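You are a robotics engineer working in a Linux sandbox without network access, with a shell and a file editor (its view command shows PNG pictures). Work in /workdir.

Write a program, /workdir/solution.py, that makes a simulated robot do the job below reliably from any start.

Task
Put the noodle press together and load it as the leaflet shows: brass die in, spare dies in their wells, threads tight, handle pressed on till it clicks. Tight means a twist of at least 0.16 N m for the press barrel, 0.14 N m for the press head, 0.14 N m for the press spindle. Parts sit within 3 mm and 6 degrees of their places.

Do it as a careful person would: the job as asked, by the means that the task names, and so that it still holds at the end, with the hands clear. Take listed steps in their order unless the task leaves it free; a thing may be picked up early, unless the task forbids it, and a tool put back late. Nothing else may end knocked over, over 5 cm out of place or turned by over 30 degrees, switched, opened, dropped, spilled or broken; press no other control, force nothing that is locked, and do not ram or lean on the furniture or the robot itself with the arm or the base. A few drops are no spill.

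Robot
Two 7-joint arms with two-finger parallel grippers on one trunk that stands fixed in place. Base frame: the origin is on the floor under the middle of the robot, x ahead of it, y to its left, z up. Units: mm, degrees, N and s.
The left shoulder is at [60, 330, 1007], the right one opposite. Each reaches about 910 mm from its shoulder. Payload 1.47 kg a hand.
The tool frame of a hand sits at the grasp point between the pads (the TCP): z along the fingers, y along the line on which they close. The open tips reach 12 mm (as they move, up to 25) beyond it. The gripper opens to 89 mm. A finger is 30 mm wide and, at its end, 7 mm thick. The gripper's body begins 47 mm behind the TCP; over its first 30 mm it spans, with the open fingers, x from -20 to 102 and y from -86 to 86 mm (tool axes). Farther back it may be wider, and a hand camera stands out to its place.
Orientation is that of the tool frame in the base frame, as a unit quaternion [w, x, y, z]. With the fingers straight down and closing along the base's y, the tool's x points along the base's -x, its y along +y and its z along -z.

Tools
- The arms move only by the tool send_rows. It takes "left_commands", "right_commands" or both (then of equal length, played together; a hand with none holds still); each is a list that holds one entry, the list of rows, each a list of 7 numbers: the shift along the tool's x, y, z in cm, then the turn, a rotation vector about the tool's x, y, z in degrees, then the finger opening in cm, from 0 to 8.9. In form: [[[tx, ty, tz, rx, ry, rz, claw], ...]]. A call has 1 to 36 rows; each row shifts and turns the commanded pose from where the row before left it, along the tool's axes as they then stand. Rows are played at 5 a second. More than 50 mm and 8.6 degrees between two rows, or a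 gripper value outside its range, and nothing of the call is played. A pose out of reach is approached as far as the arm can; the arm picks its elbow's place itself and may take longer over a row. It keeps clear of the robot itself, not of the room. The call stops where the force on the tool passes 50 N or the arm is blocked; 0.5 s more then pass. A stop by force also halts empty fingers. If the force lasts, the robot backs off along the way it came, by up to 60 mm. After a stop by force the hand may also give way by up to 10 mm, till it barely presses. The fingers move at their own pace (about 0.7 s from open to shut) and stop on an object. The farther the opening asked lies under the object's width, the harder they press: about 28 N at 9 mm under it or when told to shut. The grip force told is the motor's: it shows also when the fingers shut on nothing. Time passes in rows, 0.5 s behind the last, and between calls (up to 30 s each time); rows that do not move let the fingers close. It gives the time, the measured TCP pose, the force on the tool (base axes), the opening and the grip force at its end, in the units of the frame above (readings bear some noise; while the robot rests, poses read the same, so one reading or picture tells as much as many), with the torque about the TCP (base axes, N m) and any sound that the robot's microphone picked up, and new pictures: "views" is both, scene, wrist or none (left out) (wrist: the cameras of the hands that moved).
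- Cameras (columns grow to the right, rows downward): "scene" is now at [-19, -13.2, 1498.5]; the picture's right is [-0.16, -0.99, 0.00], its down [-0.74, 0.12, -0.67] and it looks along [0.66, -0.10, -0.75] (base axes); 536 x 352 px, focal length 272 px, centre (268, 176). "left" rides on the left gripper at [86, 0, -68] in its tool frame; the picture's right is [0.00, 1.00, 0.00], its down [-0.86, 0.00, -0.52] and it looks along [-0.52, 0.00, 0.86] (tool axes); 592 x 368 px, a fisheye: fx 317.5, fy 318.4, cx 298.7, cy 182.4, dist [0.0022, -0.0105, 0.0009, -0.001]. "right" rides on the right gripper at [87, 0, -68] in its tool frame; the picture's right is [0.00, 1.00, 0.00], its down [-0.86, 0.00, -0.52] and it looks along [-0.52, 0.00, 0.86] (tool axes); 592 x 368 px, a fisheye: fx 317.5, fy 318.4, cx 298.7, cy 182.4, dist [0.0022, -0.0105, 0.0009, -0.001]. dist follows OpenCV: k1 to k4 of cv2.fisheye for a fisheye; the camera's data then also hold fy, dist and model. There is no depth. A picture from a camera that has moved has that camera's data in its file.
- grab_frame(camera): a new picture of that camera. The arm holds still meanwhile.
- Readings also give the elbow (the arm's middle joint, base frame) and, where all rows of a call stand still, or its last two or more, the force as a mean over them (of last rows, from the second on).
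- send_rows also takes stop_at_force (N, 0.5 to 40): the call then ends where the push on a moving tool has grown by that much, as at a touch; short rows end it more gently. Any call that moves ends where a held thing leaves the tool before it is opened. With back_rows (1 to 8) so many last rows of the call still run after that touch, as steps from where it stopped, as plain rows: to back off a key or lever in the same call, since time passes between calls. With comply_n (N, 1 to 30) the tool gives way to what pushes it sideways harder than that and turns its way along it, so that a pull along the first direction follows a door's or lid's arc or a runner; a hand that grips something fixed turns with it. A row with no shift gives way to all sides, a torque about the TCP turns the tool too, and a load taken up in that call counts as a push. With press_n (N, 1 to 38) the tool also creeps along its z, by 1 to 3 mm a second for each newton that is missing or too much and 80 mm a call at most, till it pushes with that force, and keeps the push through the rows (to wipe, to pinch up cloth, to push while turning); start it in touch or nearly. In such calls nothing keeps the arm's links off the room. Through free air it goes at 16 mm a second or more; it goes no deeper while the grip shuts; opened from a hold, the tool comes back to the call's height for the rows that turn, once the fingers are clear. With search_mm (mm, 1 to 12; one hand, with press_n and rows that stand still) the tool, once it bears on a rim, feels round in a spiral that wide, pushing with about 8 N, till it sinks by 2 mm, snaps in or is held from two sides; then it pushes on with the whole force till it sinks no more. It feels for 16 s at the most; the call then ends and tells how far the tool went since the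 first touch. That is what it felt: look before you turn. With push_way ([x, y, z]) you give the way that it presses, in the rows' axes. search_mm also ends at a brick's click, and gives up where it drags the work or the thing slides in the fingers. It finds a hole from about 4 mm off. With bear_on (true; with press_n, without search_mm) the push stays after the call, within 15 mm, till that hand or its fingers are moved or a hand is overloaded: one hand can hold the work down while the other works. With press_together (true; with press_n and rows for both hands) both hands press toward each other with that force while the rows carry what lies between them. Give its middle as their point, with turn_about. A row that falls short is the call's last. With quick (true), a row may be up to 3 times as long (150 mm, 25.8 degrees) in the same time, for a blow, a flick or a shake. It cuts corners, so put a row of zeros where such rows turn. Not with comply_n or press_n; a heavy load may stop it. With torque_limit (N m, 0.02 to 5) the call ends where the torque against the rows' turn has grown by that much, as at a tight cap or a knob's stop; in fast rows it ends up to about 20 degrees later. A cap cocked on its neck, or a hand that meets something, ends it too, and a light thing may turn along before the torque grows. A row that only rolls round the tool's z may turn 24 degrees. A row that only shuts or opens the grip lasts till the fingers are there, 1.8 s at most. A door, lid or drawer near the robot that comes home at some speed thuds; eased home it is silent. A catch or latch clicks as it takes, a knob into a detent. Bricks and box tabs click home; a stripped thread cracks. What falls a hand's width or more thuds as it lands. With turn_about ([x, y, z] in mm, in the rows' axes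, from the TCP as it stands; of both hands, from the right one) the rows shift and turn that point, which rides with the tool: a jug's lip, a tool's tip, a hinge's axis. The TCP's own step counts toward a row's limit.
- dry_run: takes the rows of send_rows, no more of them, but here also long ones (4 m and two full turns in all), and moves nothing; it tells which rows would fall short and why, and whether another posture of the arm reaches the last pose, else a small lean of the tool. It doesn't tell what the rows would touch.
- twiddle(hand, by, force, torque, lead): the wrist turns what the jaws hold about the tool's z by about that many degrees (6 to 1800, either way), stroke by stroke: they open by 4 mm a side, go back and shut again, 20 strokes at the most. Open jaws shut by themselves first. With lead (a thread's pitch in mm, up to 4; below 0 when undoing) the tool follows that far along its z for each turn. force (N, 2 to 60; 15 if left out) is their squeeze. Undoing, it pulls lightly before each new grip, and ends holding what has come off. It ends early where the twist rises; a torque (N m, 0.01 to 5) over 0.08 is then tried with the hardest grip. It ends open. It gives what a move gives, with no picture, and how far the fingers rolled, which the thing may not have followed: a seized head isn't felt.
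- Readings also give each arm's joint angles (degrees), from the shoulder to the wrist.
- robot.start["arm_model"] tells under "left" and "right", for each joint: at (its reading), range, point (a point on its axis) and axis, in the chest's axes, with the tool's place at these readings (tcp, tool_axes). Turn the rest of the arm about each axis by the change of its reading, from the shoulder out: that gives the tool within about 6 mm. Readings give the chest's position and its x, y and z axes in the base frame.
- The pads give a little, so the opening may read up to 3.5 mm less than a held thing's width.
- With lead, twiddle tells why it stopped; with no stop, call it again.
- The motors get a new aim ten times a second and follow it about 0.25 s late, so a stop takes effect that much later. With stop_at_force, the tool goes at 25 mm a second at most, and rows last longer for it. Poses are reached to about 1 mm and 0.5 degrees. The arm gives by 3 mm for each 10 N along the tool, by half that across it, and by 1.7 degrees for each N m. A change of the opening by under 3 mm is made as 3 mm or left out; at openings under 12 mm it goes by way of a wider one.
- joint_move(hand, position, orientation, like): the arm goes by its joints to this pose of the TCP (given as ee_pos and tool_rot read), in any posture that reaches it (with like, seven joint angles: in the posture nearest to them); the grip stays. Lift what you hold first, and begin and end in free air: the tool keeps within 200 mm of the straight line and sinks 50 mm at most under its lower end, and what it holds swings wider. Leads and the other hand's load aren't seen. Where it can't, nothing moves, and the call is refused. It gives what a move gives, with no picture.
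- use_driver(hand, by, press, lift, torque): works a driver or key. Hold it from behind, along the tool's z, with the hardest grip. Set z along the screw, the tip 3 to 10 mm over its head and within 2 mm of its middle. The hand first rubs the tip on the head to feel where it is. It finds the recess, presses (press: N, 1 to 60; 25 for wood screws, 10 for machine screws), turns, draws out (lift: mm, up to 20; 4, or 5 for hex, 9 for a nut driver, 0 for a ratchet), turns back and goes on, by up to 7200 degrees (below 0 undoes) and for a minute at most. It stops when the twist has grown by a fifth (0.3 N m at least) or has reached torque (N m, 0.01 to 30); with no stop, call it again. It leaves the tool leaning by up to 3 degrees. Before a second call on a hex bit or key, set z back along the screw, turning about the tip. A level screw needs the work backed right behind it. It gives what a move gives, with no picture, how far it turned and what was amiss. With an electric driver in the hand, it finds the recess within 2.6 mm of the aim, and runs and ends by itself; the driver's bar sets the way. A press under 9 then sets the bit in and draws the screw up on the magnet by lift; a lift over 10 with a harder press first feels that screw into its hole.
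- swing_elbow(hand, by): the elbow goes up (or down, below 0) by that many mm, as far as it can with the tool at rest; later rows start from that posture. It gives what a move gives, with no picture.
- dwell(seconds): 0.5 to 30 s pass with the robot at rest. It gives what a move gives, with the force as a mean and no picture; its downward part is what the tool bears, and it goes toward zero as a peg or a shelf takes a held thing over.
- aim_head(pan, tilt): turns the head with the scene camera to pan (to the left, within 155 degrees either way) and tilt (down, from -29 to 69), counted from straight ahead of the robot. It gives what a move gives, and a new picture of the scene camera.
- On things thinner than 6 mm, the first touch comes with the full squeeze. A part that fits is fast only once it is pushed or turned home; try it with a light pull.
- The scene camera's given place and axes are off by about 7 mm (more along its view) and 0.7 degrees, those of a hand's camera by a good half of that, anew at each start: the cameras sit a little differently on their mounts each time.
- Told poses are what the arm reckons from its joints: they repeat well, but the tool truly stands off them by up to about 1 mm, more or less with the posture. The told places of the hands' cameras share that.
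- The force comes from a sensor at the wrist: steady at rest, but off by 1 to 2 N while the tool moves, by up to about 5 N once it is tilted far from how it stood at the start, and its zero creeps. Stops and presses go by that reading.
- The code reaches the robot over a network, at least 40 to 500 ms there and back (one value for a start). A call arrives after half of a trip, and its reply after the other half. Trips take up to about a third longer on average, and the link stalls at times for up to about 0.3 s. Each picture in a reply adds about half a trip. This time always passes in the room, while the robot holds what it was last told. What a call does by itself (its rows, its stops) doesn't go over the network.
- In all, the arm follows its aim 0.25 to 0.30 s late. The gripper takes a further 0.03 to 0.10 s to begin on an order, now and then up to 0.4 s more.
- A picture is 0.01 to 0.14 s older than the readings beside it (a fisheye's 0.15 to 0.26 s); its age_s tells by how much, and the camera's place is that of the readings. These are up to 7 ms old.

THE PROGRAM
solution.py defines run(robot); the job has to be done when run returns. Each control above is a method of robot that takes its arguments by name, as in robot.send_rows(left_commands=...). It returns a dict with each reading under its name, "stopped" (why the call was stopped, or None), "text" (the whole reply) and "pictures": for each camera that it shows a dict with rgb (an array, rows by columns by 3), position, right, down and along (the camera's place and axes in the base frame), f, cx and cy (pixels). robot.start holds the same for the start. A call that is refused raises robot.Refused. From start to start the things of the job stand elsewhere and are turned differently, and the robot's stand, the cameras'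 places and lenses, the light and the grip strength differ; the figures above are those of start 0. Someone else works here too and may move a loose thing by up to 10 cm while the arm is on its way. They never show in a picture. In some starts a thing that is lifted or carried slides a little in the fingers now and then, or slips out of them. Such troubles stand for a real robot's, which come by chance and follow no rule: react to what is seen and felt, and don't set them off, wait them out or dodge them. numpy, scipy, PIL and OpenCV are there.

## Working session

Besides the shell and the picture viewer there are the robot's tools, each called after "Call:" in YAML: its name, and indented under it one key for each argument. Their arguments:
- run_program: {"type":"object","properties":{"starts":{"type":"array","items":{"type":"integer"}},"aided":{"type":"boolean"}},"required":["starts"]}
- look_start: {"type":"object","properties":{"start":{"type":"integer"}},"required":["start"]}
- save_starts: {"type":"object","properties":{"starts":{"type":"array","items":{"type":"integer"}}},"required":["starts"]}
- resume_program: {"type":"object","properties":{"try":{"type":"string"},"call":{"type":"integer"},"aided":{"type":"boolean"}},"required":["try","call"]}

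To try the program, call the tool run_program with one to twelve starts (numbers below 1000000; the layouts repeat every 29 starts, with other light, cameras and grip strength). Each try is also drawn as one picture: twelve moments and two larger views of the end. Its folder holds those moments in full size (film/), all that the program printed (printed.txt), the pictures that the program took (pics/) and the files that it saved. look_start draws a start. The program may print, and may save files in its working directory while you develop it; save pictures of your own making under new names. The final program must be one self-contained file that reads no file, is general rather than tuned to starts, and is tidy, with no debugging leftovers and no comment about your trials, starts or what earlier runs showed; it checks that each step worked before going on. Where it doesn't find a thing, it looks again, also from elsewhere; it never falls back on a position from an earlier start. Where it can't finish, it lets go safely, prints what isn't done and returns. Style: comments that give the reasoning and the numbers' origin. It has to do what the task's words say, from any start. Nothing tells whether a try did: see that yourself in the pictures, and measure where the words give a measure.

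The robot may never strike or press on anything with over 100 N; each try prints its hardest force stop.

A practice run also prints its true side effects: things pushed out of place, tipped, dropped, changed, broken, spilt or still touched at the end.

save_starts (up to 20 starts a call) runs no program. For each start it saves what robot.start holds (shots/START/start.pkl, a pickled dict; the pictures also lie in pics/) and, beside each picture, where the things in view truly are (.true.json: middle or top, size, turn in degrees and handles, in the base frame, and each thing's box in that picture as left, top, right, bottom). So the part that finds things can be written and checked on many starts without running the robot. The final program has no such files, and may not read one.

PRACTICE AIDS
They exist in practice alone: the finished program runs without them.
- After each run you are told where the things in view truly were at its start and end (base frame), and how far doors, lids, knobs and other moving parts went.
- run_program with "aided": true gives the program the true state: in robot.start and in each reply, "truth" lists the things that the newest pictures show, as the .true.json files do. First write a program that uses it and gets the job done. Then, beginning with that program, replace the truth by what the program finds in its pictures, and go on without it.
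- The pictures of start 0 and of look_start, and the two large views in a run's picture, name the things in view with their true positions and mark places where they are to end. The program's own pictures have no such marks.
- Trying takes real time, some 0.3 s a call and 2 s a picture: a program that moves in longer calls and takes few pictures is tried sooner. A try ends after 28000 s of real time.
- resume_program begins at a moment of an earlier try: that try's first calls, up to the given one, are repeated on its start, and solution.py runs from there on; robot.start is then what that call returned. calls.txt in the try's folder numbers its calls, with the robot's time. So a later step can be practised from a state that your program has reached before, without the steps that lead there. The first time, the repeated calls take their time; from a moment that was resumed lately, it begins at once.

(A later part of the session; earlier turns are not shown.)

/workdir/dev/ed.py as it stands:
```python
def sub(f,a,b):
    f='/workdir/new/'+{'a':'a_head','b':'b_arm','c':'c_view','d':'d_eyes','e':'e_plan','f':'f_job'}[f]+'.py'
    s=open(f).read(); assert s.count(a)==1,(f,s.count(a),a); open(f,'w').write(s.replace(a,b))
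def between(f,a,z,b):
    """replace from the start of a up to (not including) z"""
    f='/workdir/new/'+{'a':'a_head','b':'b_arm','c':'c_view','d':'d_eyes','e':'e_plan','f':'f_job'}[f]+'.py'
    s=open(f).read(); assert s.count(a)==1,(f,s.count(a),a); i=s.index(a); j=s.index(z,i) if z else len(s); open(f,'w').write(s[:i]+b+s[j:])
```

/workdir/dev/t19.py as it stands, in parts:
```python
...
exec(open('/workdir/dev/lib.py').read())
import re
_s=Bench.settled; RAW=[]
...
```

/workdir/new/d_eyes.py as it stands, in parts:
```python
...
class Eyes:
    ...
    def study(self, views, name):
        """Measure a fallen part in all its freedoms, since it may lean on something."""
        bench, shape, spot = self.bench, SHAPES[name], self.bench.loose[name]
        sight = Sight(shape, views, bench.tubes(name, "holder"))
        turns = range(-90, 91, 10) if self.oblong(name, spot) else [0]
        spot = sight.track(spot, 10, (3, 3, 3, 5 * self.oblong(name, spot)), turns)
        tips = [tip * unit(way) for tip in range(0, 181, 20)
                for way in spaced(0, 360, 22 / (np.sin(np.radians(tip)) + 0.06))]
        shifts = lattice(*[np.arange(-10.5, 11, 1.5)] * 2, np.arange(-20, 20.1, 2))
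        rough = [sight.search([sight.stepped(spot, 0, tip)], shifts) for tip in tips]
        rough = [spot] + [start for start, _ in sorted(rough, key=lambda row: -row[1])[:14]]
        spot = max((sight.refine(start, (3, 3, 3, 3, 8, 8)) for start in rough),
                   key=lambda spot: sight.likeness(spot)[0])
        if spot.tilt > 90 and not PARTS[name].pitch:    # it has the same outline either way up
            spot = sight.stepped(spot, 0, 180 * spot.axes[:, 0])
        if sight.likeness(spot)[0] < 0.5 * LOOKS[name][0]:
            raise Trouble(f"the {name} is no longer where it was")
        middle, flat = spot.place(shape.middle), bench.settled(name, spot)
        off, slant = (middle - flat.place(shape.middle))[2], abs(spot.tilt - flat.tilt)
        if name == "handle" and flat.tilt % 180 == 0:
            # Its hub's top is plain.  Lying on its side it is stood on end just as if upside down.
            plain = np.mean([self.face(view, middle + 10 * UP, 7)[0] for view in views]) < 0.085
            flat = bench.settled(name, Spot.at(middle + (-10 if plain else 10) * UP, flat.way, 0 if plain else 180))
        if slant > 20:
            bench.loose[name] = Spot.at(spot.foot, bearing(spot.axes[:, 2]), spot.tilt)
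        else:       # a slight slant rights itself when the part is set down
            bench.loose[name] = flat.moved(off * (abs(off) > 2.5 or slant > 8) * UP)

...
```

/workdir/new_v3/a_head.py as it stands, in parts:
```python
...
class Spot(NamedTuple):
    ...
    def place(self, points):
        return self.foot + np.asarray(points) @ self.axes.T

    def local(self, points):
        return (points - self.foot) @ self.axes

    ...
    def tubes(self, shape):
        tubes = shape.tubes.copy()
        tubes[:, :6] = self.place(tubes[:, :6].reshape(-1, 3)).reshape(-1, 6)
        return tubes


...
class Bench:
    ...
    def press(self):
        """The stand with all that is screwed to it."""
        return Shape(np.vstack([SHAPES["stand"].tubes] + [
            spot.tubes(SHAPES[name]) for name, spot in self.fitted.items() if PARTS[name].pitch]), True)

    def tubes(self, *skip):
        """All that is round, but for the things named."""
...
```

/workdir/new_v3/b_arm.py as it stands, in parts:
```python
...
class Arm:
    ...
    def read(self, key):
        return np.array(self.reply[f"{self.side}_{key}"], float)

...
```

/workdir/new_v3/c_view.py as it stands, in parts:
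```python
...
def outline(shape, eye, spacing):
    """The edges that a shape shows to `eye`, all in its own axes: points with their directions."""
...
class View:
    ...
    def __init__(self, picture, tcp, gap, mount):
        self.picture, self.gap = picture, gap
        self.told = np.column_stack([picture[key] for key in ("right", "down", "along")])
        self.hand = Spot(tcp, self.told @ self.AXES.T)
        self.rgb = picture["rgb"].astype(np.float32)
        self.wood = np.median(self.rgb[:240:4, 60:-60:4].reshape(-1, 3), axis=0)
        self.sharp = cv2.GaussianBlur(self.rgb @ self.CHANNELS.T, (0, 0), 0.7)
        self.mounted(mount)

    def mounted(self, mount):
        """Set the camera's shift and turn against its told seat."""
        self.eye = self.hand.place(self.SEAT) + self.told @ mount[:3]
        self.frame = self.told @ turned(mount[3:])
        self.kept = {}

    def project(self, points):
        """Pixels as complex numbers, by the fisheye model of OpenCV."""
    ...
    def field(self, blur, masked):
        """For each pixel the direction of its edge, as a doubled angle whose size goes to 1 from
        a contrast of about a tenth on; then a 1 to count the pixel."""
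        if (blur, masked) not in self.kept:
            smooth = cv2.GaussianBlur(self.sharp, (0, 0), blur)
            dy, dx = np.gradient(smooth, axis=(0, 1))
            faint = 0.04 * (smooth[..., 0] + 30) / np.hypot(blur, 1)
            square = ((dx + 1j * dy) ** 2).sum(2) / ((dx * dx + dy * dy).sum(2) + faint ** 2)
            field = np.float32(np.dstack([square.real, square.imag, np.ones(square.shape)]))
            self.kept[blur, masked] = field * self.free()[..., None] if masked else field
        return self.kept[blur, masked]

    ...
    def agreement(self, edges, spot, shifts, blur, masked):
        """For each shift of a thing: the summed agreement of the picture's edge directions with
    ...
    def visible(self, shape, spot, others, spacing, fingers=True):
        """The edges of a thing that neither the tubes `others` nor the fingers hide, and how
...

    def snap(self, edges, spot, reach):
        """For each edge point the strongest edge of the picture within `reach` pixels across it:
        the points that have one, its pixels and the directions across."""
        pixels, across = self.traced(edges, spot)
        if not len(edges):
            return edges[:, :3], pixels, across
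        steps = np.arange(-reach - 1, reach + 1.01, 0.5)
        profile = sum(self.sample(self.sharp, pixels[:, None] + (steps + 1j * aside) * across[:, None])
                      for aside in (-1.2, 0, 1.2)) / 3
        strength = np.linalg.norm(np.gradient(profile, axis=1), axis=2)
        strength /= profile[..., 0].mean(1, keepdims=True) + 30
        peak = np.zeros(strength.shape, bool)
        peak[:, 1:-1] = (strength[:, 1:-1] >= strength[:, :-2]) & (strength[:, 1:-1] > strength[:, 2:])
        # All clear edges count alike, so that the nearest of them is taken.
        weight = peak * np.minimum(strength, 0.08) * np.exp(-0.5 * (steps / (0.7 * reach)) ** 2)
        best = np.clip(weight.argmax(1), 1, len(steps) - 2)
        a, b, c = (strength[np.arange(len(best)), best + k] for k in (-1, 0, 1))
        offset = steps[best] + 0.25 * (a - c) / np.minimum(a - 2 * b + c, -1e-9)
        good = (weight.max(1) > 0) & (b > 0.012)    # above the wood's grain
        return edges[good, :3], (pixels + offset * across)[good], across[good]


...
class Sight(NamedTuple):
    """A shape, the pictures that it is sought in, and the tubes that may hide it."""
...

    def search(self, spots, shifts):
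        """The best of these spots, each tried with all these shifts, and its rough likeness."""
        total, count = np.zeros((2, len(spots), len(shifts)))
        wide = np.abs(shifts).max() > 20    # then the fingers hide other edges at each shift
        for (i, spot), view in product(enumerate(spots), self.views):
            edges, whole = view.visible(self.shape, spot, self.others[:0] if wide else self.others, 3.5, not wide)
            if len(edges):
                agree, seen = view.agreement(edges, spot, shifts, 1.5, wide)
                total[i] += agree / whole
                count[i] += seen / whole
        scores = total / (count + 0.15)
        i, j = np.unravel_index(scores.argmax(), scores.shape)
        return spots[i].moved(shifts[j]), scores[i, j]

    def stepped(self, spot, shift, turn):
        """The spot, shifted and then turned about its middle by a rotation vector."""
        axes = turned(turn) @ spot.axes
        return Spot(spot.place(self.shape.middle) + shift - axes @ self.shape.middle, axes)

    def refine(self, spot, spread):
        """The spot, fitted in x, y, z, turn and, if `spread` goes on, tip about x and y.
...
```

```bash
cd /workdir; python3 - <<'E'
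exec(open('dev/ed.py').read())
sub('c','''    def search(self, spots, shifts):''','''    def evidence(self, spot):
        """How much of the pictures' edges it explains there, less a charge for edges that are not
        there.  By likeness alone, the side of a thing that has the fewest edges would win."""
        edges = [view.visible(self.shape, spot, self.others, 2.0)[0] for view in self.views]
        return sum(view.agreement(own, spot, np.zeros((1, 3)), 1.0, False)[0][0] - CH * len(own)
                   for view, own in zip(self.views, edges) if len(own))

    def search(self, spots, shifts):''')
sub('c','''        self.mounted(mount)

''','''        self.unknown = np.ones(self.rgb.shape[:2], np.float32)
        self.mounted(mount)

''')
sub('c','''            square = ((dx + 1j * dy) ** 2).sum(2) /''','''            square = self.unknown * ((dx + 1j * dy) ** 2).sum(2) /''')
sub('c','''    def snap(self, edges, spot, reach):''','''    def discount(self, shape, spot):
        """From now on the edges of this thing count for no other."""
        for pixel in self.project(spot.place(outline(shape, spot.local(self.eye), 0.5)[:, :3])):
            cv2.circle(self.unknown, (round(pixel.real), round(pixel.imag)), RAD, 0, -1)
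        self.kept = {}

    def snap(self, edges, spot, reach):''')
sub('d','''        sight = Sight(shape, views, bench.tubes(name, "holder"))
        turns =''','''        for view in views * DISC:
            view.discount(bench.press(), bench.stand)
        sight = Sight(shape, views, bench.tubes(name, "holder"))
        turns =''')
between('d','        rough = [sight.search([sight.stepped(spot, 0, tip)], shifts) for','        if spot.tilt > 90 and not','''        rough = sorted((sight.search([sight.stepped(spot, 0, tip)], shifts)[0] for tip in tips), key=sight.evidence)
        spot = max((sight.refine(start, (3, 3, 3, 3, 8, 8)) for start in [spot] + rough[-10:]), key=sight.evidence)
''')
E
sed -i 's/^import re$/import re; CH,RAD,DISC=eval(os.environ["P"])/' dev/t19.py
sed -i 's/^        last=t\[.centre.\]; RAW.clear()/        last=t["centre"]; RAW.clear()\n        if os.environ.get("HARD") and t["tilt"] in (0,180) and name not in ("head",) and not (name=="barrel" and t["tilt"]) : continue/' dev/t19.py
export OMP_NUM_THREADS=1 OPENBLAS_NUM_THREADS=1 HARD=1; (P=0.3,2,0 timeout 570 python3 dev/t19.py 054 036 > /tmp/a.txt 2>&1 &  P=0.3,2,1 timeout 570 python3 dev/t19.py 054 036 > /tmp/b.txt 2>&1; wait); paste -d'\n' /tmp/a.txt /tmp/b.txt
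```

```text
054_start36 85 dough 3 err [-2. -1. -1.] tilt 90 raw 89/92 rate 0.89 lk 0.61 4s 
054_start36 85 dough 3 err [-2. -1. -1.] tilt 90 raw 89/92 rate 0.89 lk 0.61 4s 
054_start36 108 piston 3 err [2. 1. 0.] tilt 90 raw 88/90 rate 0.76 lk 0.73 4s 
054_start36 108 piston 3 err [2. 1. 0.] tilt 90 raw 88/90 rate 0.76 lk 0.73 4s 
054_start37 40 barrel 3 err [-1. -1. -2.] tilt 180 raw 180/180 rate 0.69 lk 0.76 10s 
054_start37 40 barrel 3 err [-1. -1. -2.] tilt 180 raw 180/180 rate 0.69 lk 0.74 11s 
054_start37 46 barrel 3 err [-1. -1.  0.] tilt 94 raw 93/94 rate 0.22 lk 0.48 11s 
054_start37 46 barrel 3 err [-1. -1.  0.] tilt 94 raw 93/94 rate 0.22 lk 0.48 10s 
054_start37 93 head 3 err [-1. -1. -1.] tilt 0 raw 19/19 rate 0.80 lk 0.71 5s <<<
054_start37 93 head 3 err [-1. -1. -1.] tilt 0 raw 19/19 rate 0.76 lk 0.68 5s <<<
054_start38 179 silver die 3 err [-1. -0. -1.] tilt 21 raw 21/24 rate 0.75 lk 0.73 4s 
054_start38 179 silver die 3 err [-1. -0. -1.] tilt 21 raw 21/24 rate 0.68 lk 0.68 4s 
054_start39 64 dough 3 err [-3. -1. -1.] tilt 90 raw 86/92 rate 0.90 lk 0.61 4s <<<
054_start39 64 dough 3 err [-3. -1. -1.] tilt 90 raw 86/92 rate 0.90 lk 0.61 4s <<<
054_start39 111 spindle 3 err [-86.  35. -25.] tilt 141 raw 141/90 rate 0.73 lk 0.50 3s <<<
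054_start39 111 spindle 3 err [-75.  46.   6.] tilt 84 raw 91/90 rate 0.44 lk 0.27 3s <<<
054_start39 128 spindle 3 err [-2. -0. -0.] tilt 84 raw 81/84 rate 0.71 lk 0.38 4s 
054_start39 128 spindle 3 err [-2. -0. -0.] tilt 84 raw 81/84 rate 0.71 lk 0.38 4s 
054_start39 166 handle 3 err [-1.  0.  0.] tilt 0 raw 19/90 rate 0.60 lk 0.39 7s <<<
054_start39 166 handle 3 err [-1.  0.  0.] tilt 0 raw 19/90 rate 0.60 lk 0.39 7s <<<
054_start39 172 handle 3 err [-0. -0. -2.] tilt 90 raw 90/90 rate 0.80 lk 0.56 6s 
054_start39 172 handle 3 err [-0. -0. -2.] tilt 90 raw 90/90 rate 0.80 lk 0.56 6s 
054_start39 197 black die 3 err [-1. -0. -1.] tilt 0 raw 17/20 rate 0.83 lk 0.78 4s <<<
054_start39 197 black die 3 err [-1. -0. -0.] tilt 20 raw 20/20 rate 0.79 lk 0.74 4s 
054_start40 72 barrel 3 err [-0.  0. -0.] tilt 94 raw 94/94 rate 0.49 lk 0.59 10s 
054_start40 72 barrel 3 err [-0.  0. -0.] tilt 94 raw 94/94 rate 0.49 lk 0.59 11s 
054_start41 43 dough 3 err [-0.  0. -1.] tilt 90 raw 88/88 rate 0.83 lk 0.55 4s 
054_start41 43 dough 3 err [-0.  0. -1.] tilt 90 raw 88/88 rate 0.74 lk 0.50 4s 
054_start41 66 piston 3 err [0. 0. 1.] tilt 24 raw 24/155 rate 0.94 lk 0.89 3s 
054_start41 66 piston the piston is no longer where it was
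054_start41 99 head 3 err [-0.  0. -1.] tilt 0 raw 5/5 rate 0.48 lk 0.65 6s 
054_start41 99 head 3 err [-0.  0. -1.] tilt 0 raw 5/5 rate 0.40 lk 0.60 6s 
054_start41 105 head 3 err [ 1. -1. -0.] tilt 0 raw 0/0 rate 0.50 lk 0.77 5s 
054_start41 105 head 3 err [ 1. -1. -0.] tilt 0 raw 0/0 rate 0.50 lk 0.77 5s 
054_start41 124 spindle 3 err [-202.  495.  -19.] tilt 84 raw 97/98 rate 0.27 lk 0.25 4s <<<
054_start41 124 spindle 3 err [-202.  495.  -19.] tilt 84 raw 97/98 rate 0.27 lk 0.25 4s <<<
054_start41 142 spindle 3 err [-0. -1. -1.] tilt 84 raw 81/84 rate 0.77 lk 0.38 4s 
054_start41 142 spindle 3 err [-0. -1. -1.] tilt 84 raw 81/84 rate 0.77 lk 0.38 4s 
054_start41 148 spindle 3 err [-0.  0. -1.] tilt 84 raw 82/84 rate 0.78 lk 0.36 4s 
054_start41 148 spindle 3 err [-0.  0. -1.] tilt 84 raw 82/84 rate 0.78 lk 0.36 4s 
054_start41 167 handle 3 err [ 1.  1. -1.] tilt 90 raw 88/90 rate 0.75 lk 0.47 7s 
054_start41 167 handle 3 err [ 1.  1. -1.] tilt 90 raw 88/90 rate 0.75 lk 0.47 7s 
054_start41 173 handle 3 err [ 1.  1. -2.] tilt 90 raw 90/90 rate 0.78 lk 0.59 7s 
054_start41 173 handle 3 err [ 1.  1. -2.] tilt 90 raw 90/90 rate 0.78 lk 0.59 7s 
036_start30 38 barrel 2 err [-0. -1. -0.] tilt 94 raw 93/94 rate 0.58 lk 0.61 7s 
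036_start30 38 barrel 2 err [-0. -1. -0.] tilt 94 raw 93/94 rate 0.58 lk 0.61 6s 
036_start31 39 barrel 3 err [-0. -2. -0.] tilt 94 raw 93/94 rate 0.26 lk 0.49 11s 
036_start31 39 barrel 3 err [-0. -2. -0.] tilt 94 raw 93/94 rate 0.26 lk 0.49 9s 
036_start31 86 head 1 err [ 0. -1. -0.] tilt 0 raw 0/0 rate 0.37 lk 0.73 2s 
036_start31 86 head 1 err [ 0. -1. -0.] tilt 0 raw 0/0 rate 0.37 lk 0.73 2s 
036_start31 98 head 1 err [ 0. -1. -0.] tilt 0 raw 17/18 rate 0.76 lk 0.70 2s <<<
036_start31 98 head 1 err [ 0. -1. -0.] tilt 0 raw 17/18 rate 0.61 lk 0.61 2s <<<
036_start31 112 head 3 err [ 0. -0. -0.] tilt 0 raw 0/0 rate 0.51 lk 0.79 6s 
036_start31 112 head 3 err [ 0. -0. -0.] tilt 0 raw 0/0 rate 0.51 lk 0.79 6s 
036_start31 131 spindle 3 err [ 0. -1. -0.] tilt 84 raw 85/84 rate 0.61 lk 0.42 4s 
036_start31 131 spindle 3 err [ 0. -1. -0.] tilt 84 raw 85/84 rate 0.61 lk 0.42 4s 
036_start32 71 dough 3 err [-2. -2. -1.] tilt 90 raw 85/88 rate 0.83 lk 0.55 4s 
036_start32 71 dough 3 err [-2. -2. -1.] tilt 90 raw 85/88 rate 0.83 lk 0.55 3s 
036_start32 76 dough 3 err [-1. -1. -0.] tilt 90 raw 90/88 rate 0.74 lk 0.52 4s 
036_start32 76 dough 3 err [-1. -1. -0.] tilt 90 raw 90/88 rate 0.74 lk 0.52 4s 
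036_start33 83 dough 3 err [-2. -0.  1.] tilt 90 raw 85/88 rate 0.89 lk 0.61 3s 
036_start33 83 dough 3 err [-2. -0.  1.] tilt 90 raw 85/88 rate 0.89 lk 0.61 3s 
036_start34 123 black die 2 err [-0.  0. -2.] tilt 21 raw 21/26 rate 0.74 lk 0.71 3s 
036_start34 123 black die 2 err [-0.  1. -1.] tilt 0 raw 10/26 rate 0.66 lk 0.65 3s <<<
036_start35 43 dough 3 err [-1. -0. -0.] tilt 90 raw 90/92 rate 0.77 lk 0.56 3s 
036_start35 43 dough 3 err [-1. -0. -0.] tilt 90 raw 90/92 rate 0.77 lk 0.56 3s 
036_start35 75 piston 3 err [ 1. -1.  3.] tilt 0 raw 11/51 rate 0.63 lk 0.87 3s <<<
036_start35 75 piston the piston is no longer where it was
```

```bash
cd /workdir; ls; wc -l new/*; cat build.sh; cat dev/ed.py
```

```text
__pycache__
build.sh
dev
new
new_v1
new_v2
new_v3
pics
runs
shots
solution.py
src
src_old1
src_old2
start0
  361 new/a_head.py
  194 new/b_arm.py
  299 new/c_view.py
  259 new/d_eyes.py
  153 new/e_plan.py
  463 new/f_job.py
 1729 total
#!/bin/bash
# usage: build.sh dev|final [extra files]
cd /workdir
mode=$1; shift
cat new/a_head.py new/c_view.py new/d_eyes.py new/b_arm.py new/e_plan.py new/f_job.py > solution.py
if [ $mode = dev ]; then cat dev/devlog.py "$@" >> solution.py; fi
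python3 -m py_compile solution.py; wc -l solution.py
def sub(f,a,b):
    f='/workdir/new/'+{'a':'a_head','b':'b_arm','c':'c_view','d':'d_eyes','e':'e_plan','f':'f_job'}[f]+'.py'
    s=open(f).read(); assert s.count(a)==1,(f,s.count(a),a); open(f,'w').write(s.replace(a,b))
def between(f,a,z,b):
    """replace from the start of a up to (not including) z"""
    f='/workdir/new/'+{'a':'a_head','b':'b_arm','c':'c_view','d':'d_eyes','e':'e_plan','f':'f_job'}[f]+'.py'
    s=open(f).read(); assert s.count(a)==1,(f,s.count(a),a); i=s.index(a); j=s.index(z,i) if z else len(s); open(f,'w').write(s[:i]+b+s[j:])
```

```bash
cd /workdir; cat new/a_head*; cat new/c_view*
```

```text
"""Assemble and load the noodle press in the order of its leaflet.

1 stand, 2 brass die, 3 barrel, 4 dough, 5 piston, 6 head, 7 spindle, 8 handle,
9 spare dies (seen from the label: black in the left well, silver in the right).

Every place is measured by laying a model of the thing over the edges in the hand cameras'
pictures; the cameras are first calibrated on the fingers and the stand.  Units are mm,
degrees, N and N m.  Heights count from the table top.
"""
from itertools import product
from typing import NamedTuple

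import cv2
import numpy as np
from scipy.sparse import coo_matrix
from scipy.sparse.csgraph import dijkstra
from scipy.spatial.transform import Rotation

UP = np.array([0.0, 0.0, 1.0])


class Trouble(Exception):
    """A step did not go as it should; it may be tried again."""


# ---------------------------------------------------------------- geometry

def unit(angle):
    return np.array([np.cos(np.radians(angle)), np.sin(np.radians(angle)), 0.0])


def bearing(v):
    return np.degrees(np.arctan2(v[..., 1], v[..., 0]))


def wrap(angle, period=360):
    return (angle + period / 2) % period - period / 2


def turned(rotvec):
    return Rotation.from_rotvec(rotvec, degrees=True).as_matrix()


def rotvec(matrix):
    return Rotation.from_matrix(matrix).as_rotvec(degrees=True)


def lattice(*axes):
    """All combinations of these values, one to a row."""
    return np.stack(np.meshgrid(*axes, indexing="ij"), -1).reshape(-1, len(axes))


def spaced(first, last, step):
    """From `first` (left out) to `last` in even steps of at most `step`."""
    return np.linspace(first, last, int(np.ceil(abs(last - first) / step - 1e-6)) + 1)[1:]


def tool(heading, lean):
    """Tool axes with a level closing line: the camera's side points to `heading`, and the
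    fingertips are swung from straight down toward that side by `lean`."""
    ahead, c, s = unit(heading), np.cos(np.radians(lean)), np.sin(np.radians(lean))
    return np.column_stack([c * ahead + s * UP, unit(heading - 90), s * ahead - c * UP])


def tip(gap):
    """How far the fingertips reach beyond the TCP; they swing on parallel links."""
    return np.interp(gap, [0, 22, 36, 46, 56, 70, 89], [24.7, 25, 24.5, 23.6, 22, 18.7, 12.3])


class Pose(NamedTuple):
    """Where a tool is."""
    p: np.ndarray
    heading: float
    lean: float

    @property
    def axes(self):
        return tool(self.heading, self.lean)

    def moved(self, shift):
        return self._replace(p=self.p + shift)

    def toward(self, other, share):
        return Pose(*(a + (b - a) * share for a, b in zip(self, other)))


class Spot(NamedTuple):
    """Where a thing is: the middle of its foot, and its own axes as columns."""
    foot: np.ndarray
    axes: np.ndarray

    @classmethod
    def at(cls, foot, way=0.0, tilt=0.0):
        """Its x points to `way`, and its top is tipped toward there by `tilt`."""
        return cls(np.asarray(foot, float), turned(way * UP) @ turned((0, tilt, 0)))

    @property
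    def way(self):
        return bearing(self.axes[:, 1]) - 90

    @property
    def tilt(self):
        return np.degrees(np.arccos(np.clip(self.axes[2, 2], -1, 1)))

    def place(self, points):
        return self.foot + np.asarray(points) @ self.axes.T

    def local(self, points):
        return (points - self.foot) @ self.axes

    def moved(self, shift):
        return self._replace(foot=self.foot + shift)

    def tubes(self, shape):
        tubes = shape.tubes.copy()
        tubes[:, :6] = self.place(tubes[:, :6].reshape(-1, 3)).reshape(-1, 6)
        return tubes


def tube(outer, low, high, inner=0.0, x=0.0, y=0.0):
    """An upright tube as a row of: one end, the other end, outer and inner radius."""
    return [x, y, low, x, y, high, outer, inner]


def extent(tubes, way):
    """How far these tubes reach along a direction."""
    axis = tubes[:, 3:6] - tubes[:, :3]
    across = np.linalg.norm(np.cross(axis, way), axis=1) / np.linalg.norm(axis, axis=1)
    return (np.maximum(tubes[:, :3] @ way, tubes[:, 3:6] @ way) + tubes[:, 6] * across).max()


# ---------------------------------------------------------------- the press and its parts

class Part(NamedTuple):
    name: str
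    height: float
    width: float        # between the pads
    band: tuple         # the heights between which it has that width
    low: float          # at the press no finger may reach below this height over its foot
    rim: float          # height of the opening that its foot enters
    rest: float         # height of its foot when the hand has put it in
    home: float         # height of its foot in the finished press
    lies: tuple         # the tilts at which it can lie when it has fallen
    pitch: float = 0    # of its right-hand thread
    tight: float = 0    # twist that the task asks for


# In the leaflet's order.  `low` keeps the fingers off the rim that the part enters, off the
# head's disc and off the spindle's holder.  Dough and piston slide the last way by themselves.
PARTS = {row[0]: Part(*row) for row in [
    ("brass die", 18, 46, (0, 18), 4.5, 60, 56, 52, (90,)),
    ("barrel", 90, 54, (11, 90), 52, 60, 58, 52, (94, 180), 3, 0.16),
    ("dough", 44, 43, (0, 44), 24, 142, 121, 70, (90,)),
    ("piston", 24, 46, (0, 24), 11, 142, 133, 114, (90,)),
    ("head", 32, 34, (14, 32), 15.5, 142, 139, 133, (90, 130, 180), 3, 0.14),
    ("spindle", 76, 22, (49, 64), 40, 166, 158, 138, (84,), 4, 0.14),
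    ("handle", 20, 26, (0, 20), 3, 214, 203, 202, (90,)),
    ("black die", 18, 46, (0, 18), 4, 16.5, 13, 13, (90,)),
    ("silver die", 18, 46, (0, 18), 4, 16.5, 13, 13, (90,)),
]}
# In the stand's own axes: x away from the label's side, y to the left.
WELLS = {"black die": (-11.8, 69.9), "silver die": (-11.8, -69.9)}
PLATE = (61.6, 101.5, 10.8)     # half depth, half length, height
LABEL = (-51.0, 7.0, 38.3)      # middle, half depth, half length
LEAFLET = (210.0, 265.0, 20.0)  # half width, height, and how far its front leans back


class Shape(NamedTuple):
    tubes: np.ndarray
    plate: bool = False

    @property
    def middle(self):
        return self.tubes[:, 5].max() / 2 * UP


# The edges as the cameras see them; chamfers take up to 2 mm off the true sizes.
SHAPES = {name: Shape(np.array(tubes, float), name == "stand") for name, tubes in {
    "stand": [tube(39.3, 45, 51.3, 18.5), tube(26.9, 51.3, 59.5, 24.1),
              *(tube(25.6, 13.6, 14.1, 0, *well) for well in WELLS.values())],
    "holder": [tube(20.5, 0, 3.4), tube(14.3, 3.4, 17, 6)],
    **{f"{kind} die": [tube(23, 1.5, 16.5), tube(21.6, 16.5, 18)] for kind in ("brass", "silver", "black")},
    "barrel": [tube(32, 0, 10.4, 28), tube(26.3, 10.4, 88.5, 23.8)],
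    "dough": [tube(20.8, 0, 42)],
    "piston": [tube(22.6, 0, 22)],
    "head": [tube(30.8, 0, 12.5), tube(15.7, 12.5, 30.6), tube(8.8, 30.6, 31, 6.4)],
    "spindle": [tube(5.5, 0, 49), tube(10.6, 49, 62.9), tube(4.4, 62.9, 74.2)],
    "handle": [tube(13, 1, 19), tube(12, 19, 20),
               *([s * 18.8, 0, 10, s * 54.3, 0, 10, 9.4, 0] for s in (-1, 1))],
}.items()}

# How a thing looks from above: the share of its edges that shows clearly, and its brightness,
# greenness and blueness as logarithms against the table's wood.
LOOKS = {
    "holder": (0.65, -0.73, -0.17, -0.17),
    "brass die": (0.75, -0.47, -0.04, -0.33),
    "silver die": (0.75, 0.28, 0.16, 0.47),
    "black die": (0.86, -0.68, 0.16, 0.46),
    "barrel": (0.63, -0.38, 0.03, 0.10),
    "dough": (0.65, 0.17, 0.11, 0.28),
    "piston": (0.87, -0.28, -0.70, -0.51),
    "head": (0.75, -0.70, 0.64, 0.71),
    "spindle": (0.40, -0.36, 0.07, 0.24),
    "handle": (0.55, -0.41, -0.16, -0.20),
}


def resting(name, under, way, tilt):
    """The spot of a thing that rests with its middle over the point `under`."""
    spot = Spot.at(np.zeros(3), way, tilt)
    rise = extent(spot.tubes(SHAPES[name]), -UP) + 0.5 if tilt else 0   # 0.5 for the chamfers
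    return spot.moved(under - spot.place(SHAPES[name].middle) * (1, 1, 0) + rise * UP)


class Hold(NamedTuple):
    """How a part sits in the hand: it is upright when the tool leans by `lean`, the middle of
    its foot is at `foot` in tool axes, and its x is turned by `skew` from the heading."""
    part: Part
    lean: float
    foot: np.ndarray
    skew: float = 0.0

    @classmethod
    def planned(cls, part, lean, *tilts):
        """The hold in which the pads cover most of the part's band, or None.  The fingertips stay
        above `low`, and off the table while the part rests at `tilts`; the part stays off the palm."""
        end, up = tip(part.width), tool(0, lean)[2]
        tubes = Spot(np.zeros(3), tool(0, lean).T).tubes(SHAPES[part.name])
        feet = lattice(np.arange(-30, 30.1, 0.5), [0], end + np.arange(-35, 15, 0.5)) - np.mean(part.band) * up
        x, _, z = (feet[:, None] + np.linspace(*part.band, 15)[:, None] * up).T
        cover = np.sqrt(np.clip(np.min([15 - np.abs(x), end - z, z - end + 35], axis=0), 0, 15)).mean(0)
        corners = np.array([(-15, 0, end), (15, 0, end)])
        cover *= (corners @ up).min() - feet @ up >= part.low
        for down in (-tool(0, lean - tilt)[2] for tilt in tilts):
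            cover *= (corners @ down).max() + 1.5 <= feet @ down + extent(tubes, down)
        cover *= extent(tubes, -UP) - feet[:, 2] < 42
        enough = cover.max() * np.ptp(part.band) > 10       # as 6 mm of it, 3 mm inside the pad
        return cls(part, lean, feet[cover.argmax()]) if enough else None

    def pose(self, foot, heading, tilt=0.0):
        """The tool's pose that has the foot at `foot` and the top tipped toward the heading."""
        return Pose(foot - tool(heading, self.lean - tilt) @ self.foot, heading, self.lean - tilt)

    def spot(self, hand):
        """The part's spot, from the tool's."""
        return Spot(hand.place(self.foot), hand.axes @ tool(0, self.lean).T @ turned(self.skew * UP))

    def measured(self, hand, spot):
        """The hold that has the part at `spot`; the jaws centre it between them."""
        axes = hand.axes.T @ spot.axes
        lean = self.lean + wrap(np.degrees(np.arctan2(axes[0, 2], -axes[2, 2])) - self.lean)
        skew = bearing(tool(0, lean) @ axes[:, 0]) if self.part.name == "handle" else 0.0
        return Hold(self.part, lean, hand.local(spot.foot) * (1, 0, 1), wrap(skew, 180))

    def balls(self):
        """The part as balls (x, y, z, radius) in tool axes."""
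        spot, balls = self.spot(Spot(np.zeros(3), np.eye(3))), []
        for row in spot.tubes(SHAPES[self.part.name]):
            a, b, radius = row[:3], row[3:6], min(row[6], 8)
            ring = np.array([unit(angle)[:2] for angle in range(0, 360, 60)]) @ np.linalg.svd([b - a])[2][1:]
            inset = (b - a) * min(radius / np.linalg.norm(b - a), 0.5)
            balls += [[*(end + (row[6] - radius) * out), radius + 1]
                      for end in (a + inset, b - inset) for out in (ring if row[6] > 11 else ring[:1] * 0)]
        return np.array(balls)


def hand_balls(gap):
    """The hand as balls (x, y, z, radius) in tool axes: fingers, links, body, camera, wrist."""
    half, end = gap / 2, tip(gap)
    side = [(x, half + r, end - back, r) for x in (-11.5, 0, 11.5)
            for back, r in ((3.5, 3.5), (14, 6), (26, 6), (38, 7))]
    side += [(0, half + 18, end - 55, 15), (0, max(half + 32, 46), -54, 16)]
    side += [(0, 26, z, r) for z, r in ((-76, 30), (-105, 34), (-130, 37))]
    side += [(-45, 10, -92, 14), (-45, 10, -112, 14), (0, 14, -172, 40)]
    middle = [(93, 0, -82, 21), (60, 0, -110, 14), (0, 0, -205, 48), (0, 0, -255, 70)]
    return np.array(side + [(x, -y, z, r) for x, y, z, r in side] + middle, float)


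class Bench:
    """What is known of the table: the things on it, and how far the press has grown."""

    def __init__(self):
        self.table = 735.0      # only a first guess; the calibration measures it
        self.stand = None
        self.leaflet = None     # the middle of its lower front edge, with x pointing behind it
        self.loose = {}         # the spots of what lies about
        self.fitted = {}        # the spots of the parts that are in, in the stand's axes

    def point(self, x, y, height=0.0):
        return np.array([x, y, self.table + height])

    def level(self, table):
        shift = (table - self.table) * UP
        self.table, self.stand = table, self.stand.moved(shift)
        self.loose = {name: spot.moved(shift) for name, spot in self.loose.items()}

    def target(self, name, height):
        return self.stand.place((*WELLS.get(name, (0, 0)), height))

    def fit(self, name, height, way=0.0):
        self.fitted[name] = Spot.at((*WELLS.get(name, (0, 0)), height), way - self.stand.way)
        self.loose.pop(name, None)

    def press(self):
        """The stand with all that is screwed to it."""
        return Shape(np.vstack([SHAPES["stand"].tubes] + [
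            spot.tubes(SHAPES[name]) for name, spot in self.fitted.items() if PARTS[name].pitch]), True)

    def tubes(self, *skip):
        """All that is round, but for the things named."""
        tubes = [np.zeros((0, 8))]
        tubes += [spot.tubes(SHAPES[name]) for name, spot in self.loose.items() if name not in skip]
        if self.stand is not None:
            tubes += [self.stand.tubes(Shape(spot.tubes(SHAPES[name])))
                      for name, spot in self.fitted.items() if not PARTS[name].pitch and name not in skip]
            if "stand" not in skip:
                tubes.append(self.stand.tubes(self.press()))
        return np.vstack(tubes)

    def floor(self, point):
        """The height of what a thing at this point lies on."""
        on_plate = (np.abs(self.stand.local(point))[:2] < PLATE[:2]).all()
        return self.table + on_plate * (PLATE[2] + 1)

    def settled(self, name, spot):
        """The nearest spot at which a part rests flat."""
        middle = spot.place(SHAPES[name].middle)
        tilt = min((0, 180, *PARTS[name].lies), key=lambda tilt: abs(tilt - spot.tilt))
        way = bearing(spot.axes[:, 2]) if tilt % 180 else spot.way
        return resting(name, np.r_[middle[:2], self.floor(middle)], way, tilt)

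    def room(self, points, *skip):
        """The distance from each point to the nearest thing on the table, up to 110 mm."""
        room = np.full(len(points), 110.0)
        tubes = self.tubes(*skip)
        if self.stand is not None:
            tubes = np.vstack([tubes, self.stand.tubes(Shape(np.array([tube(40, 0, 45)])))])    # its legs
            beyond = np.abs(self.stand.local(points)) - PLATE - UP
            room = np.minimum(room, np.linalg.norm(np.maximum(beyond, 0), axis=1) + np.minimum(beyond.max(1), 0))
        middles, halves = (tubes[:, :3] + tubes[:, 3:6]) / 2, (tubes[:, 3:6] - tubes[:, :3]) / 2
        for middle, half, radius in zip(middles, halves, tubes[:, 6]):
            length, offset = np.linalg.norm(half), points - middle
            square = np.einsum("ij,ij->i", offset, offset)
            near = np.flatnonzero(square < (room + length + radius + 2) ** 2)
< truncated lines 345-391 >
... eye, spacing):
    """The edges that a shape shows to `eye`, all in its own axes: points with their directions."""
    edges = []
    for *ends, outer, inner in shape.tubes:
        a, b = np.reshape(ends, (2, 3))
        axis = (b - a) / np.linalg.norm(b - a)
        front = eye - a - (eye - a) @ axis * axis + 1e-9
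        distance = np.linalg.norm(front)
        front = front / distance
        side = np.cross(axis, front)
        for end, radius in product((a, b), (outer, inner)):
            angle = np.linspace(0, 2 * np.pi, int(2 * np.pi * radius / spacing), endpoint=False)
            c, s = np.cos(angle)[:, None], np.sin(angle)[:, None]
            edges.append(np.hstack([end + radius * (c * front + s * side), c * side - s * front]))
        if distance > outer:
            c = outer / distance
            for s in (-1, 1):
                flank = outer * (c * front + s * np.sqrt(1 - c * c) * side)
                edges.append(dotted(a + flank, b + flank, spacing))
    if shape.plate:
        square = np.array([(1, 1), (-1, 1), (-1, -1), (1, -1), (1, 1)])
        plate, label = square * PLATE[:2], square * LABEL[1:] + (LABEL[0], 0)
        for a, b in zip(plate, plate[1:]):
            # A side that faces the eye ends at its rounded lower edge, 4 mm off the table.
            z = 4 if (eye[:2] - a) @ (a + b) > 0 else PLATE[2]
            edges.append(dotted((*a, z), (*b, z), spacing))
        edges += [dotted((*a, PLATE[2] + 0.5), (*b, PLATE[2] + 0.5), spacing)
                  for a, b in zip(label, label[1:])]
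    edges = np.vstack(edges)
    return edges[~hidden(edges[:, :3], eye, shape.tubes)]


def finger_edges(gap):
    """The edges of both fingers that the hand's camera sees against the table, in tool axes."""
    lines = [((-14.1, -0.2, -33), (-14.1, -0.2, -3)), ((-12, -0.2, -1.4), (12, -0.2, -1.4)),
             ((15, 3, -1.3), (15, 6, -1.3)), ((15, 7.2, -2), (15, 7.2, -15)),
             ((15, 9.7, -20), (15, 9.7, -35))]
    ends = np.array(lines) + (0, gap / 2, tip(gap))
    return np.vstack([dotted(*(pair * (1, s, 1)), 0.7) for pair in ends for s in (-1, 1)])


class View:
    """A picture of a hand's camera."""
    # Where the camera is told to sit in tool axes, and its right, down and along as columns.
    SEAT = np.array([86.3, 0, -67.4])
    AXES = np.array([[0, -0.8557, -0.5175], [1, 0, 0], [0, -0.5175, 0.8557]])
    # Brightness and two colour contrasts: brass and dough differ from wood more in hue.
    CHANNELS = np.array([[1 / 3, 1 / 3, 1 / 3], [1.2, -1.2, 0], [0.4, 0.4, -0.8]], np.float32)

    def __init__(self, picture, tcp, gap, mount):
        self.picture, self.gap = picture, gap
        self.told = np.column_stack([picture[key] for key in ("right", "down", "along")])
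        self.hand = Spot(tcp, self.told @ self.AXES.T)
        self.rgb = picture["rgb"].astype(np.float32)
        self.wood = np.median(self.rgb[:240:4, 60:-60:4].reshape(-1, 3), axis=0)
        self.sharp = cv2.GaussianBlur(self.rgb @ self.CHANNELS.T, (0, 0), 0.7)
        self.unknown = np.ones(self.rgb.shape[:2], np.float32)
        self.mounted(mount)

    def mounted(self, mount):
        """Set the camera's shift and turn against its told seat."""
        self.eye = self.hand.place(self.SEAT) + self.told @ mount[:3]
        self.frame = self.told @ turned(mount[3:])
        self.kept = {}

    def project(self, points):
        """Pixels as complex numbers, by the fisheye model of OpenCV."""
        lens = self.picture
        x, y, z = np.moveaxis((points - self.eye) @ self.frame, -1, 0)
        r = np.hypot(x, y) + 1e-9
        angle = np.arctan2(r, z)
        bent = angle * np.polyval([*lens["dist"][::-1], 1], np.minimum(angle, 1.3) ** 2) / r
        return lens["cx"] + lens["f"] * bent * x + 1j * (lens["cy"] + lens["fy"] * bent * y)

    @staticmethod
    def sample(image, pixels):
        pixels = np.atleast_2d(pixels)
        return cv2.remap(image, np.float32(pixels.real), np.float32(pixels.imag), cv2.INTER_LINEAR)

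    def free(self):
        """1 in the picture, 0 on the fingers and their links."""
        if "free" not in self.kept:
            self.kept["free"] = free = np.ones(self.rgb.shape[:2], np.float32)
            boxes = [(16, (-1, 8), (-18, 0)), (16, (-1, 11), (-42, -16)),
                     (17, (2, 22), (-58, -38)), (17, (4, 45), (-85, -56))]
            for (x, ys, zs), s in product(boxes, (-1, 1)):
                corners = (lattice((-x, x), ys, zs) + (0, self.gap / 2, tip(self.gap))) * (1, s, 1)
                pixels = self.project(self.hand.place(corners))
                cv2.fillConvexPoly(free, cv2.convexHull(np.int32(np.c_[pixels.real, pixels.imag])), 0)
        return self.kept["free"]

    def tints(self, points):
        """Brightness, greenness and blueness at these points, as logarithms against the wood that
        fills most of the picture: that takes out light and colour cast.  Unseen ones are masked."""
        pixels = self.project(points)
        tints = np.log((self.sample(self.rgb, pixels) + 15) / (self.wood + 15))
        tints = tints @ np.array([[1 / 3, -1, -1], [1 / 3, 1, 0], [1 / 3, 0, 1]])
        return np.ma.array(tints, mask=np.dstack([self.sample(self.free(), pixels) < 0.99] * 3))

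    def field(self, blur, masked):
        """For each pixel the direction of its edge, as a doubled angle whose size goes to 1 from
        a contrast of about a tenth on; then a 1 to count the pixel."""
        if (blur, masked) not in self.kept:
            smooth = cv2.GaussianBlur(self.sharp, (0, 0), blur)
            dy, dx = np.gradient(smooth, axis=(0, 1))
            faint = 0.04 * (smooth[..., 0] + 30) / np.hypot(blur, 1)
            square = self.unknown * ((dx + 1j * dy) ** 2).sum(2) / ((dx * dx + dy * dy).sum(2) + faint ** 2)
            field = np.float32(np.dstack([square.real, square.imag, np.ones(square.shape)]))
            self.kept[blur, masked] = field * self.free()[..., None] if masked else field
        return self.kept[blur, masked]

    def traced(self, edges, spot):
        """The pixels of these edge points, and the directions across the edges there."""
        pixels = self.project(spot.place(edges[:, :3]))
        along = self.project(spot.place(edges[:, :3] + 0.1 * edges[:, 3:])) - pixels
        return pixels, 1j * along / (np.abs(along) + 1e-9)

    def agreement(self, edges, spot, shifts, blur, masked):
        """For each shift of a thing: the summed agreement of the picture's edge directions with
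        these edges (1 along, -1 across), and how many of them are in sight."""
        pixels, across = self.traced(edges, spot)
        world = spot.place(edges[:, :3])
        # Exact for the edges' middle, and to first order for the others against it.
        middle = world.mean(0)
        slope = np.array([self.project(world + step) - pixels for step in np.eye(3)])
        common = self.project(middle + shifts) - self.project(middle)
        found = self.sample(self.field(blur, masked),
                            pixels + common[:, None] + shifts @ (slope - slope.mean(1)[:, None]))
        double = np.complex64(across ** 2)
        return found[..., 0] @ double.real + found[..., 1] @ double.imag, found[..., 2].sum(1)

    def visible(self, shape, spot, others, spacing, fingers=True):
        """The edges of a thing that neither the tubes `others` nor the fingers hide, and how
        many there would be without them.  What is between the fingers is in front of them."""
        edges = outline(shape, spot.local(self.eye), spacing)
        world = spot.place(edges[:, :3])
        seen = ~hidden(world, self.eye, others)
        if fingers:
            pixels, free = self.project(world), self.free()
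            between = np.abs(self.hand.local(world)[:, 1]) < self.gap / 2 + 1
            seen &= np.where(between, self.sample(np.ones_like(free), pixels)[0], self.sample(free, pixels)[0]) > 0.99
        return edges[seen], len(edges)

    def discount(self, shape, spot):
        """From now on the edges of this thing count for no other."""
        for pixel in self.project(spot.place(outline(shape, spot.local(self.eye), 0.5)[:, :3])):
            cv2.circle(self.unknown, (round(pixel.real), round(pixel.imag)), RAD, 0, -1)
        self.kept = {}

    def snap(self, edges, spot, reach):
        """For each edge point the strongest edge of the picture within `reach` pixels across it:
        the points that have one, its pixels and the directions across."""
        pixels, across = self.traced(edges, spot)
        if not len(edges):
            return edges[:, :3], pixels, across
        steps = np.arange(-reach - 1, reach + 1.01, 0.5)
        profile = sum(self.sample(self.sharp, pixels[:, None] + (steps + 1j * aside) * across[:, None])
                      for aside in (-1.2, 0, 1.2)) / 3
        strength = np.linalg.norm(np.gradient(profile, axis=1), axis=2)
        strength /= profile[..., 0].mean(1, keepdims=True) + 30
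        peak = np.zeros(strength.shape, bool)
        peak[:, 1:-1] = (strength[:, 1:-1] >= strength[:, :-2]) & (strength[:, 1:-1] > strength[:, 2:])
        # All clear edges count alike, so that the nearest of them is taken.
        weight = peak * np.minimum(strength, 0.08) * np.exp(-0.5 * (steps / (0.7 * reach)) ** 2)
        best = np.clip(weight.argmax(1), 1, len(steps) - 2)
        a, b, c = (strength[np.arange(len(best)), best + k] for k in (-1, 0, 1))
        offset = steps[best] + 0.25 * (a - c) / np.minimum(a - 2 * b + c, -1e-9)
        good = (weight.max(1) > 0) & (b > 0.012)    # above the wood's grain
        return edges[good, :3], (pixels + offset * across)[good], across[good]


def fit(scene, spread, reaches, found=None):
    """The numbers x, within about `spread` of zero, that lay models on the pictures' edges.
    `scene(x)` lists (view, function that gives the edges, spot).  Each round pairs the edges
    anew within its reach, but the first one may be given its pairs."""
    spread = np.array(spread, float)
    x = np.zeros(len(spread))
    for reach in reaches:
        found = found or [view.snap(edges(), spot, reach) for view, edges, spot in scene(x)]

        def misses(x):
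            return np.concatenate([((view.project(spot.place(points)) - pixels) * across.conj()).real
                                   for (view, _, spot), (points, pixels, across) in zip(scene(x), found)])

        for _ in range(3):      # Gauss-Newton with Cauchy's weights, which ignore wrong pairs
            miss = misses(x)
            slope = np.array([(misses(x + 0.01 * step) - miss) / 0.01 for step in np.eye(len(x))])
            weighted = slope / (1 + (4 * miss / reach) ** 2)
            x = x - np.linalg.solve(weighted @ slope.T + np.diag(spread ** -2),
                                    weighted @ miss + x / spread ** 2)
        found = None
    return x


class Sight(NamedTuple):
    """A shape, the pictures that it is sought in, and the tubes that may hide it."""
    shape: Shape
    views: list
    others: np.ndarray

    def likeness(self, spot):
        """How well the pictures show it there (up to 1), and how many pictures' worth of it is in
        sight.  The 0.15 keeps a mere sliver from scoring."""
        total = count = 0.0
        for view in self.views:
            edges, whole = view.visible(self.shape, spot, self.others, 2.0)
            if len(edges):
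                total += view.agreement(edges, spot, np.zeros((1, 3)), 1.0, False)[0][0] / whole
                count += len(edges) / whole
        return total / (count + 0.15), count

    def evidence(self, spot):
        """How much of the pictures' edges it explains there, less a charge for edges that are not
        there.  By likeness alone, the side of a thing that has the fewest edges would win."""
        edges = [view.visible(self.shape, spot, self.others, 2.0)[0] for view in self.views]
        return sum(view.agreement(own, spot, np.zeros((1, 3)), 1.0, False)[0][0] - CH * len(own)
                   for view, own in zip(self.views, edges) if len(own))

    def search(self, spots, shifts):
        """The best of these spots, each tried with all these shifts, and its rough likeness."""
        total, count = np.zeros((2, len(spots), len(shifts)))
        wide = np.abs(shifts).max() > 20    # then the fingers hide other edges at each shift
        for (i, spot), view in product(enumerate(spots), self.views):
            edges, whole = view.visible(self.shape, spot, self.others[:0] if wide else self.others, 3.5, not wide)
            if len(edges):
                agree, seen = view.agreement(edges, spot, shifts, 1.5, wide)
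                total[i] += agree / whole
                count[i] += seen / whole
        scores = total / (count + 0.15)
        i, j = np.unravel_index(scores.argmax(), scores.shape)
        return spots[i].moved(shifts[j]), scores[i, j]

    def stepped(self, spot, shift, turn):
        """The spot, shifted and then turned about its middle by a rotation vector."""
        axes = turned(turn) @ spot.axes
        return Spot(spot.place(self.shape.middle) + shift - axes @ self.shape.middle, axes)

    def refine(self, spot, spread):
        """The spot, fitted in x, y, z, turn and, if `spread` goes on, tip about x and y.
        `spread` tells how far each is to be expected."""
        free = np.flatnonzero(spread)

        def placed(x):
            step = np.zeros(6)
            step[free] = x
            return self.stepped(spot, step[:3], step[[4, 5, 3]])

        def scene(x):
            at = placed(x)
            return [(view, lambda view=view: view.visible(self.shape, at, self.others, 1.5)[0], at)
                    for view in self.views]

        return placed(fit(scene, np.array(spread)[free], (4, 2.5, 2)))

    def track(self, spot, span, spread, turns=(0,)):
        """Search level within `span`, at each of these turns, then refine."""
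        steps = np.linspace(-span, span, 2 * min(span, 14) + 1)
        spots = [self.stepped(spot, 0, turn * UP) for turn in turns]
        return self.refine(self.search(spots, lattice(steps, steps, [0]))[0], spread)

    def tint(self, spot):
        """Its colour.  Points inside it lie within its outline from any side.  Glare
        bleaches the metal parts, so the brighter half of the pictures is left out."""
        cloud = lattice(np.linspace(0.25, 0.75, 3), *[np.linspace(-0.45, 0.45, 5)] * 2)
        points = np.vstack([t[:3] + cloud[:, :1] * (t[3:6] - t[:3])
                            + t[6] * cloud[:, 1:] @ np.linalg.svd([t[3:6] - t[:3]])[2][1:]
                            for t in spot.tubes(self.shape) if np.linalg.norm(t[3:6] - t[:3]) > 3])
        each = [np.ma.compress_rows(view.tints(points)[0]) for view in self.views]
        each = sorted(tuple(np.median(tints, axis=0)) for tints in each if len(tints) > 8)
        return np.median(each[:(len(each) + 1) // 2], axis=0) if each else np.zeros(3)
```

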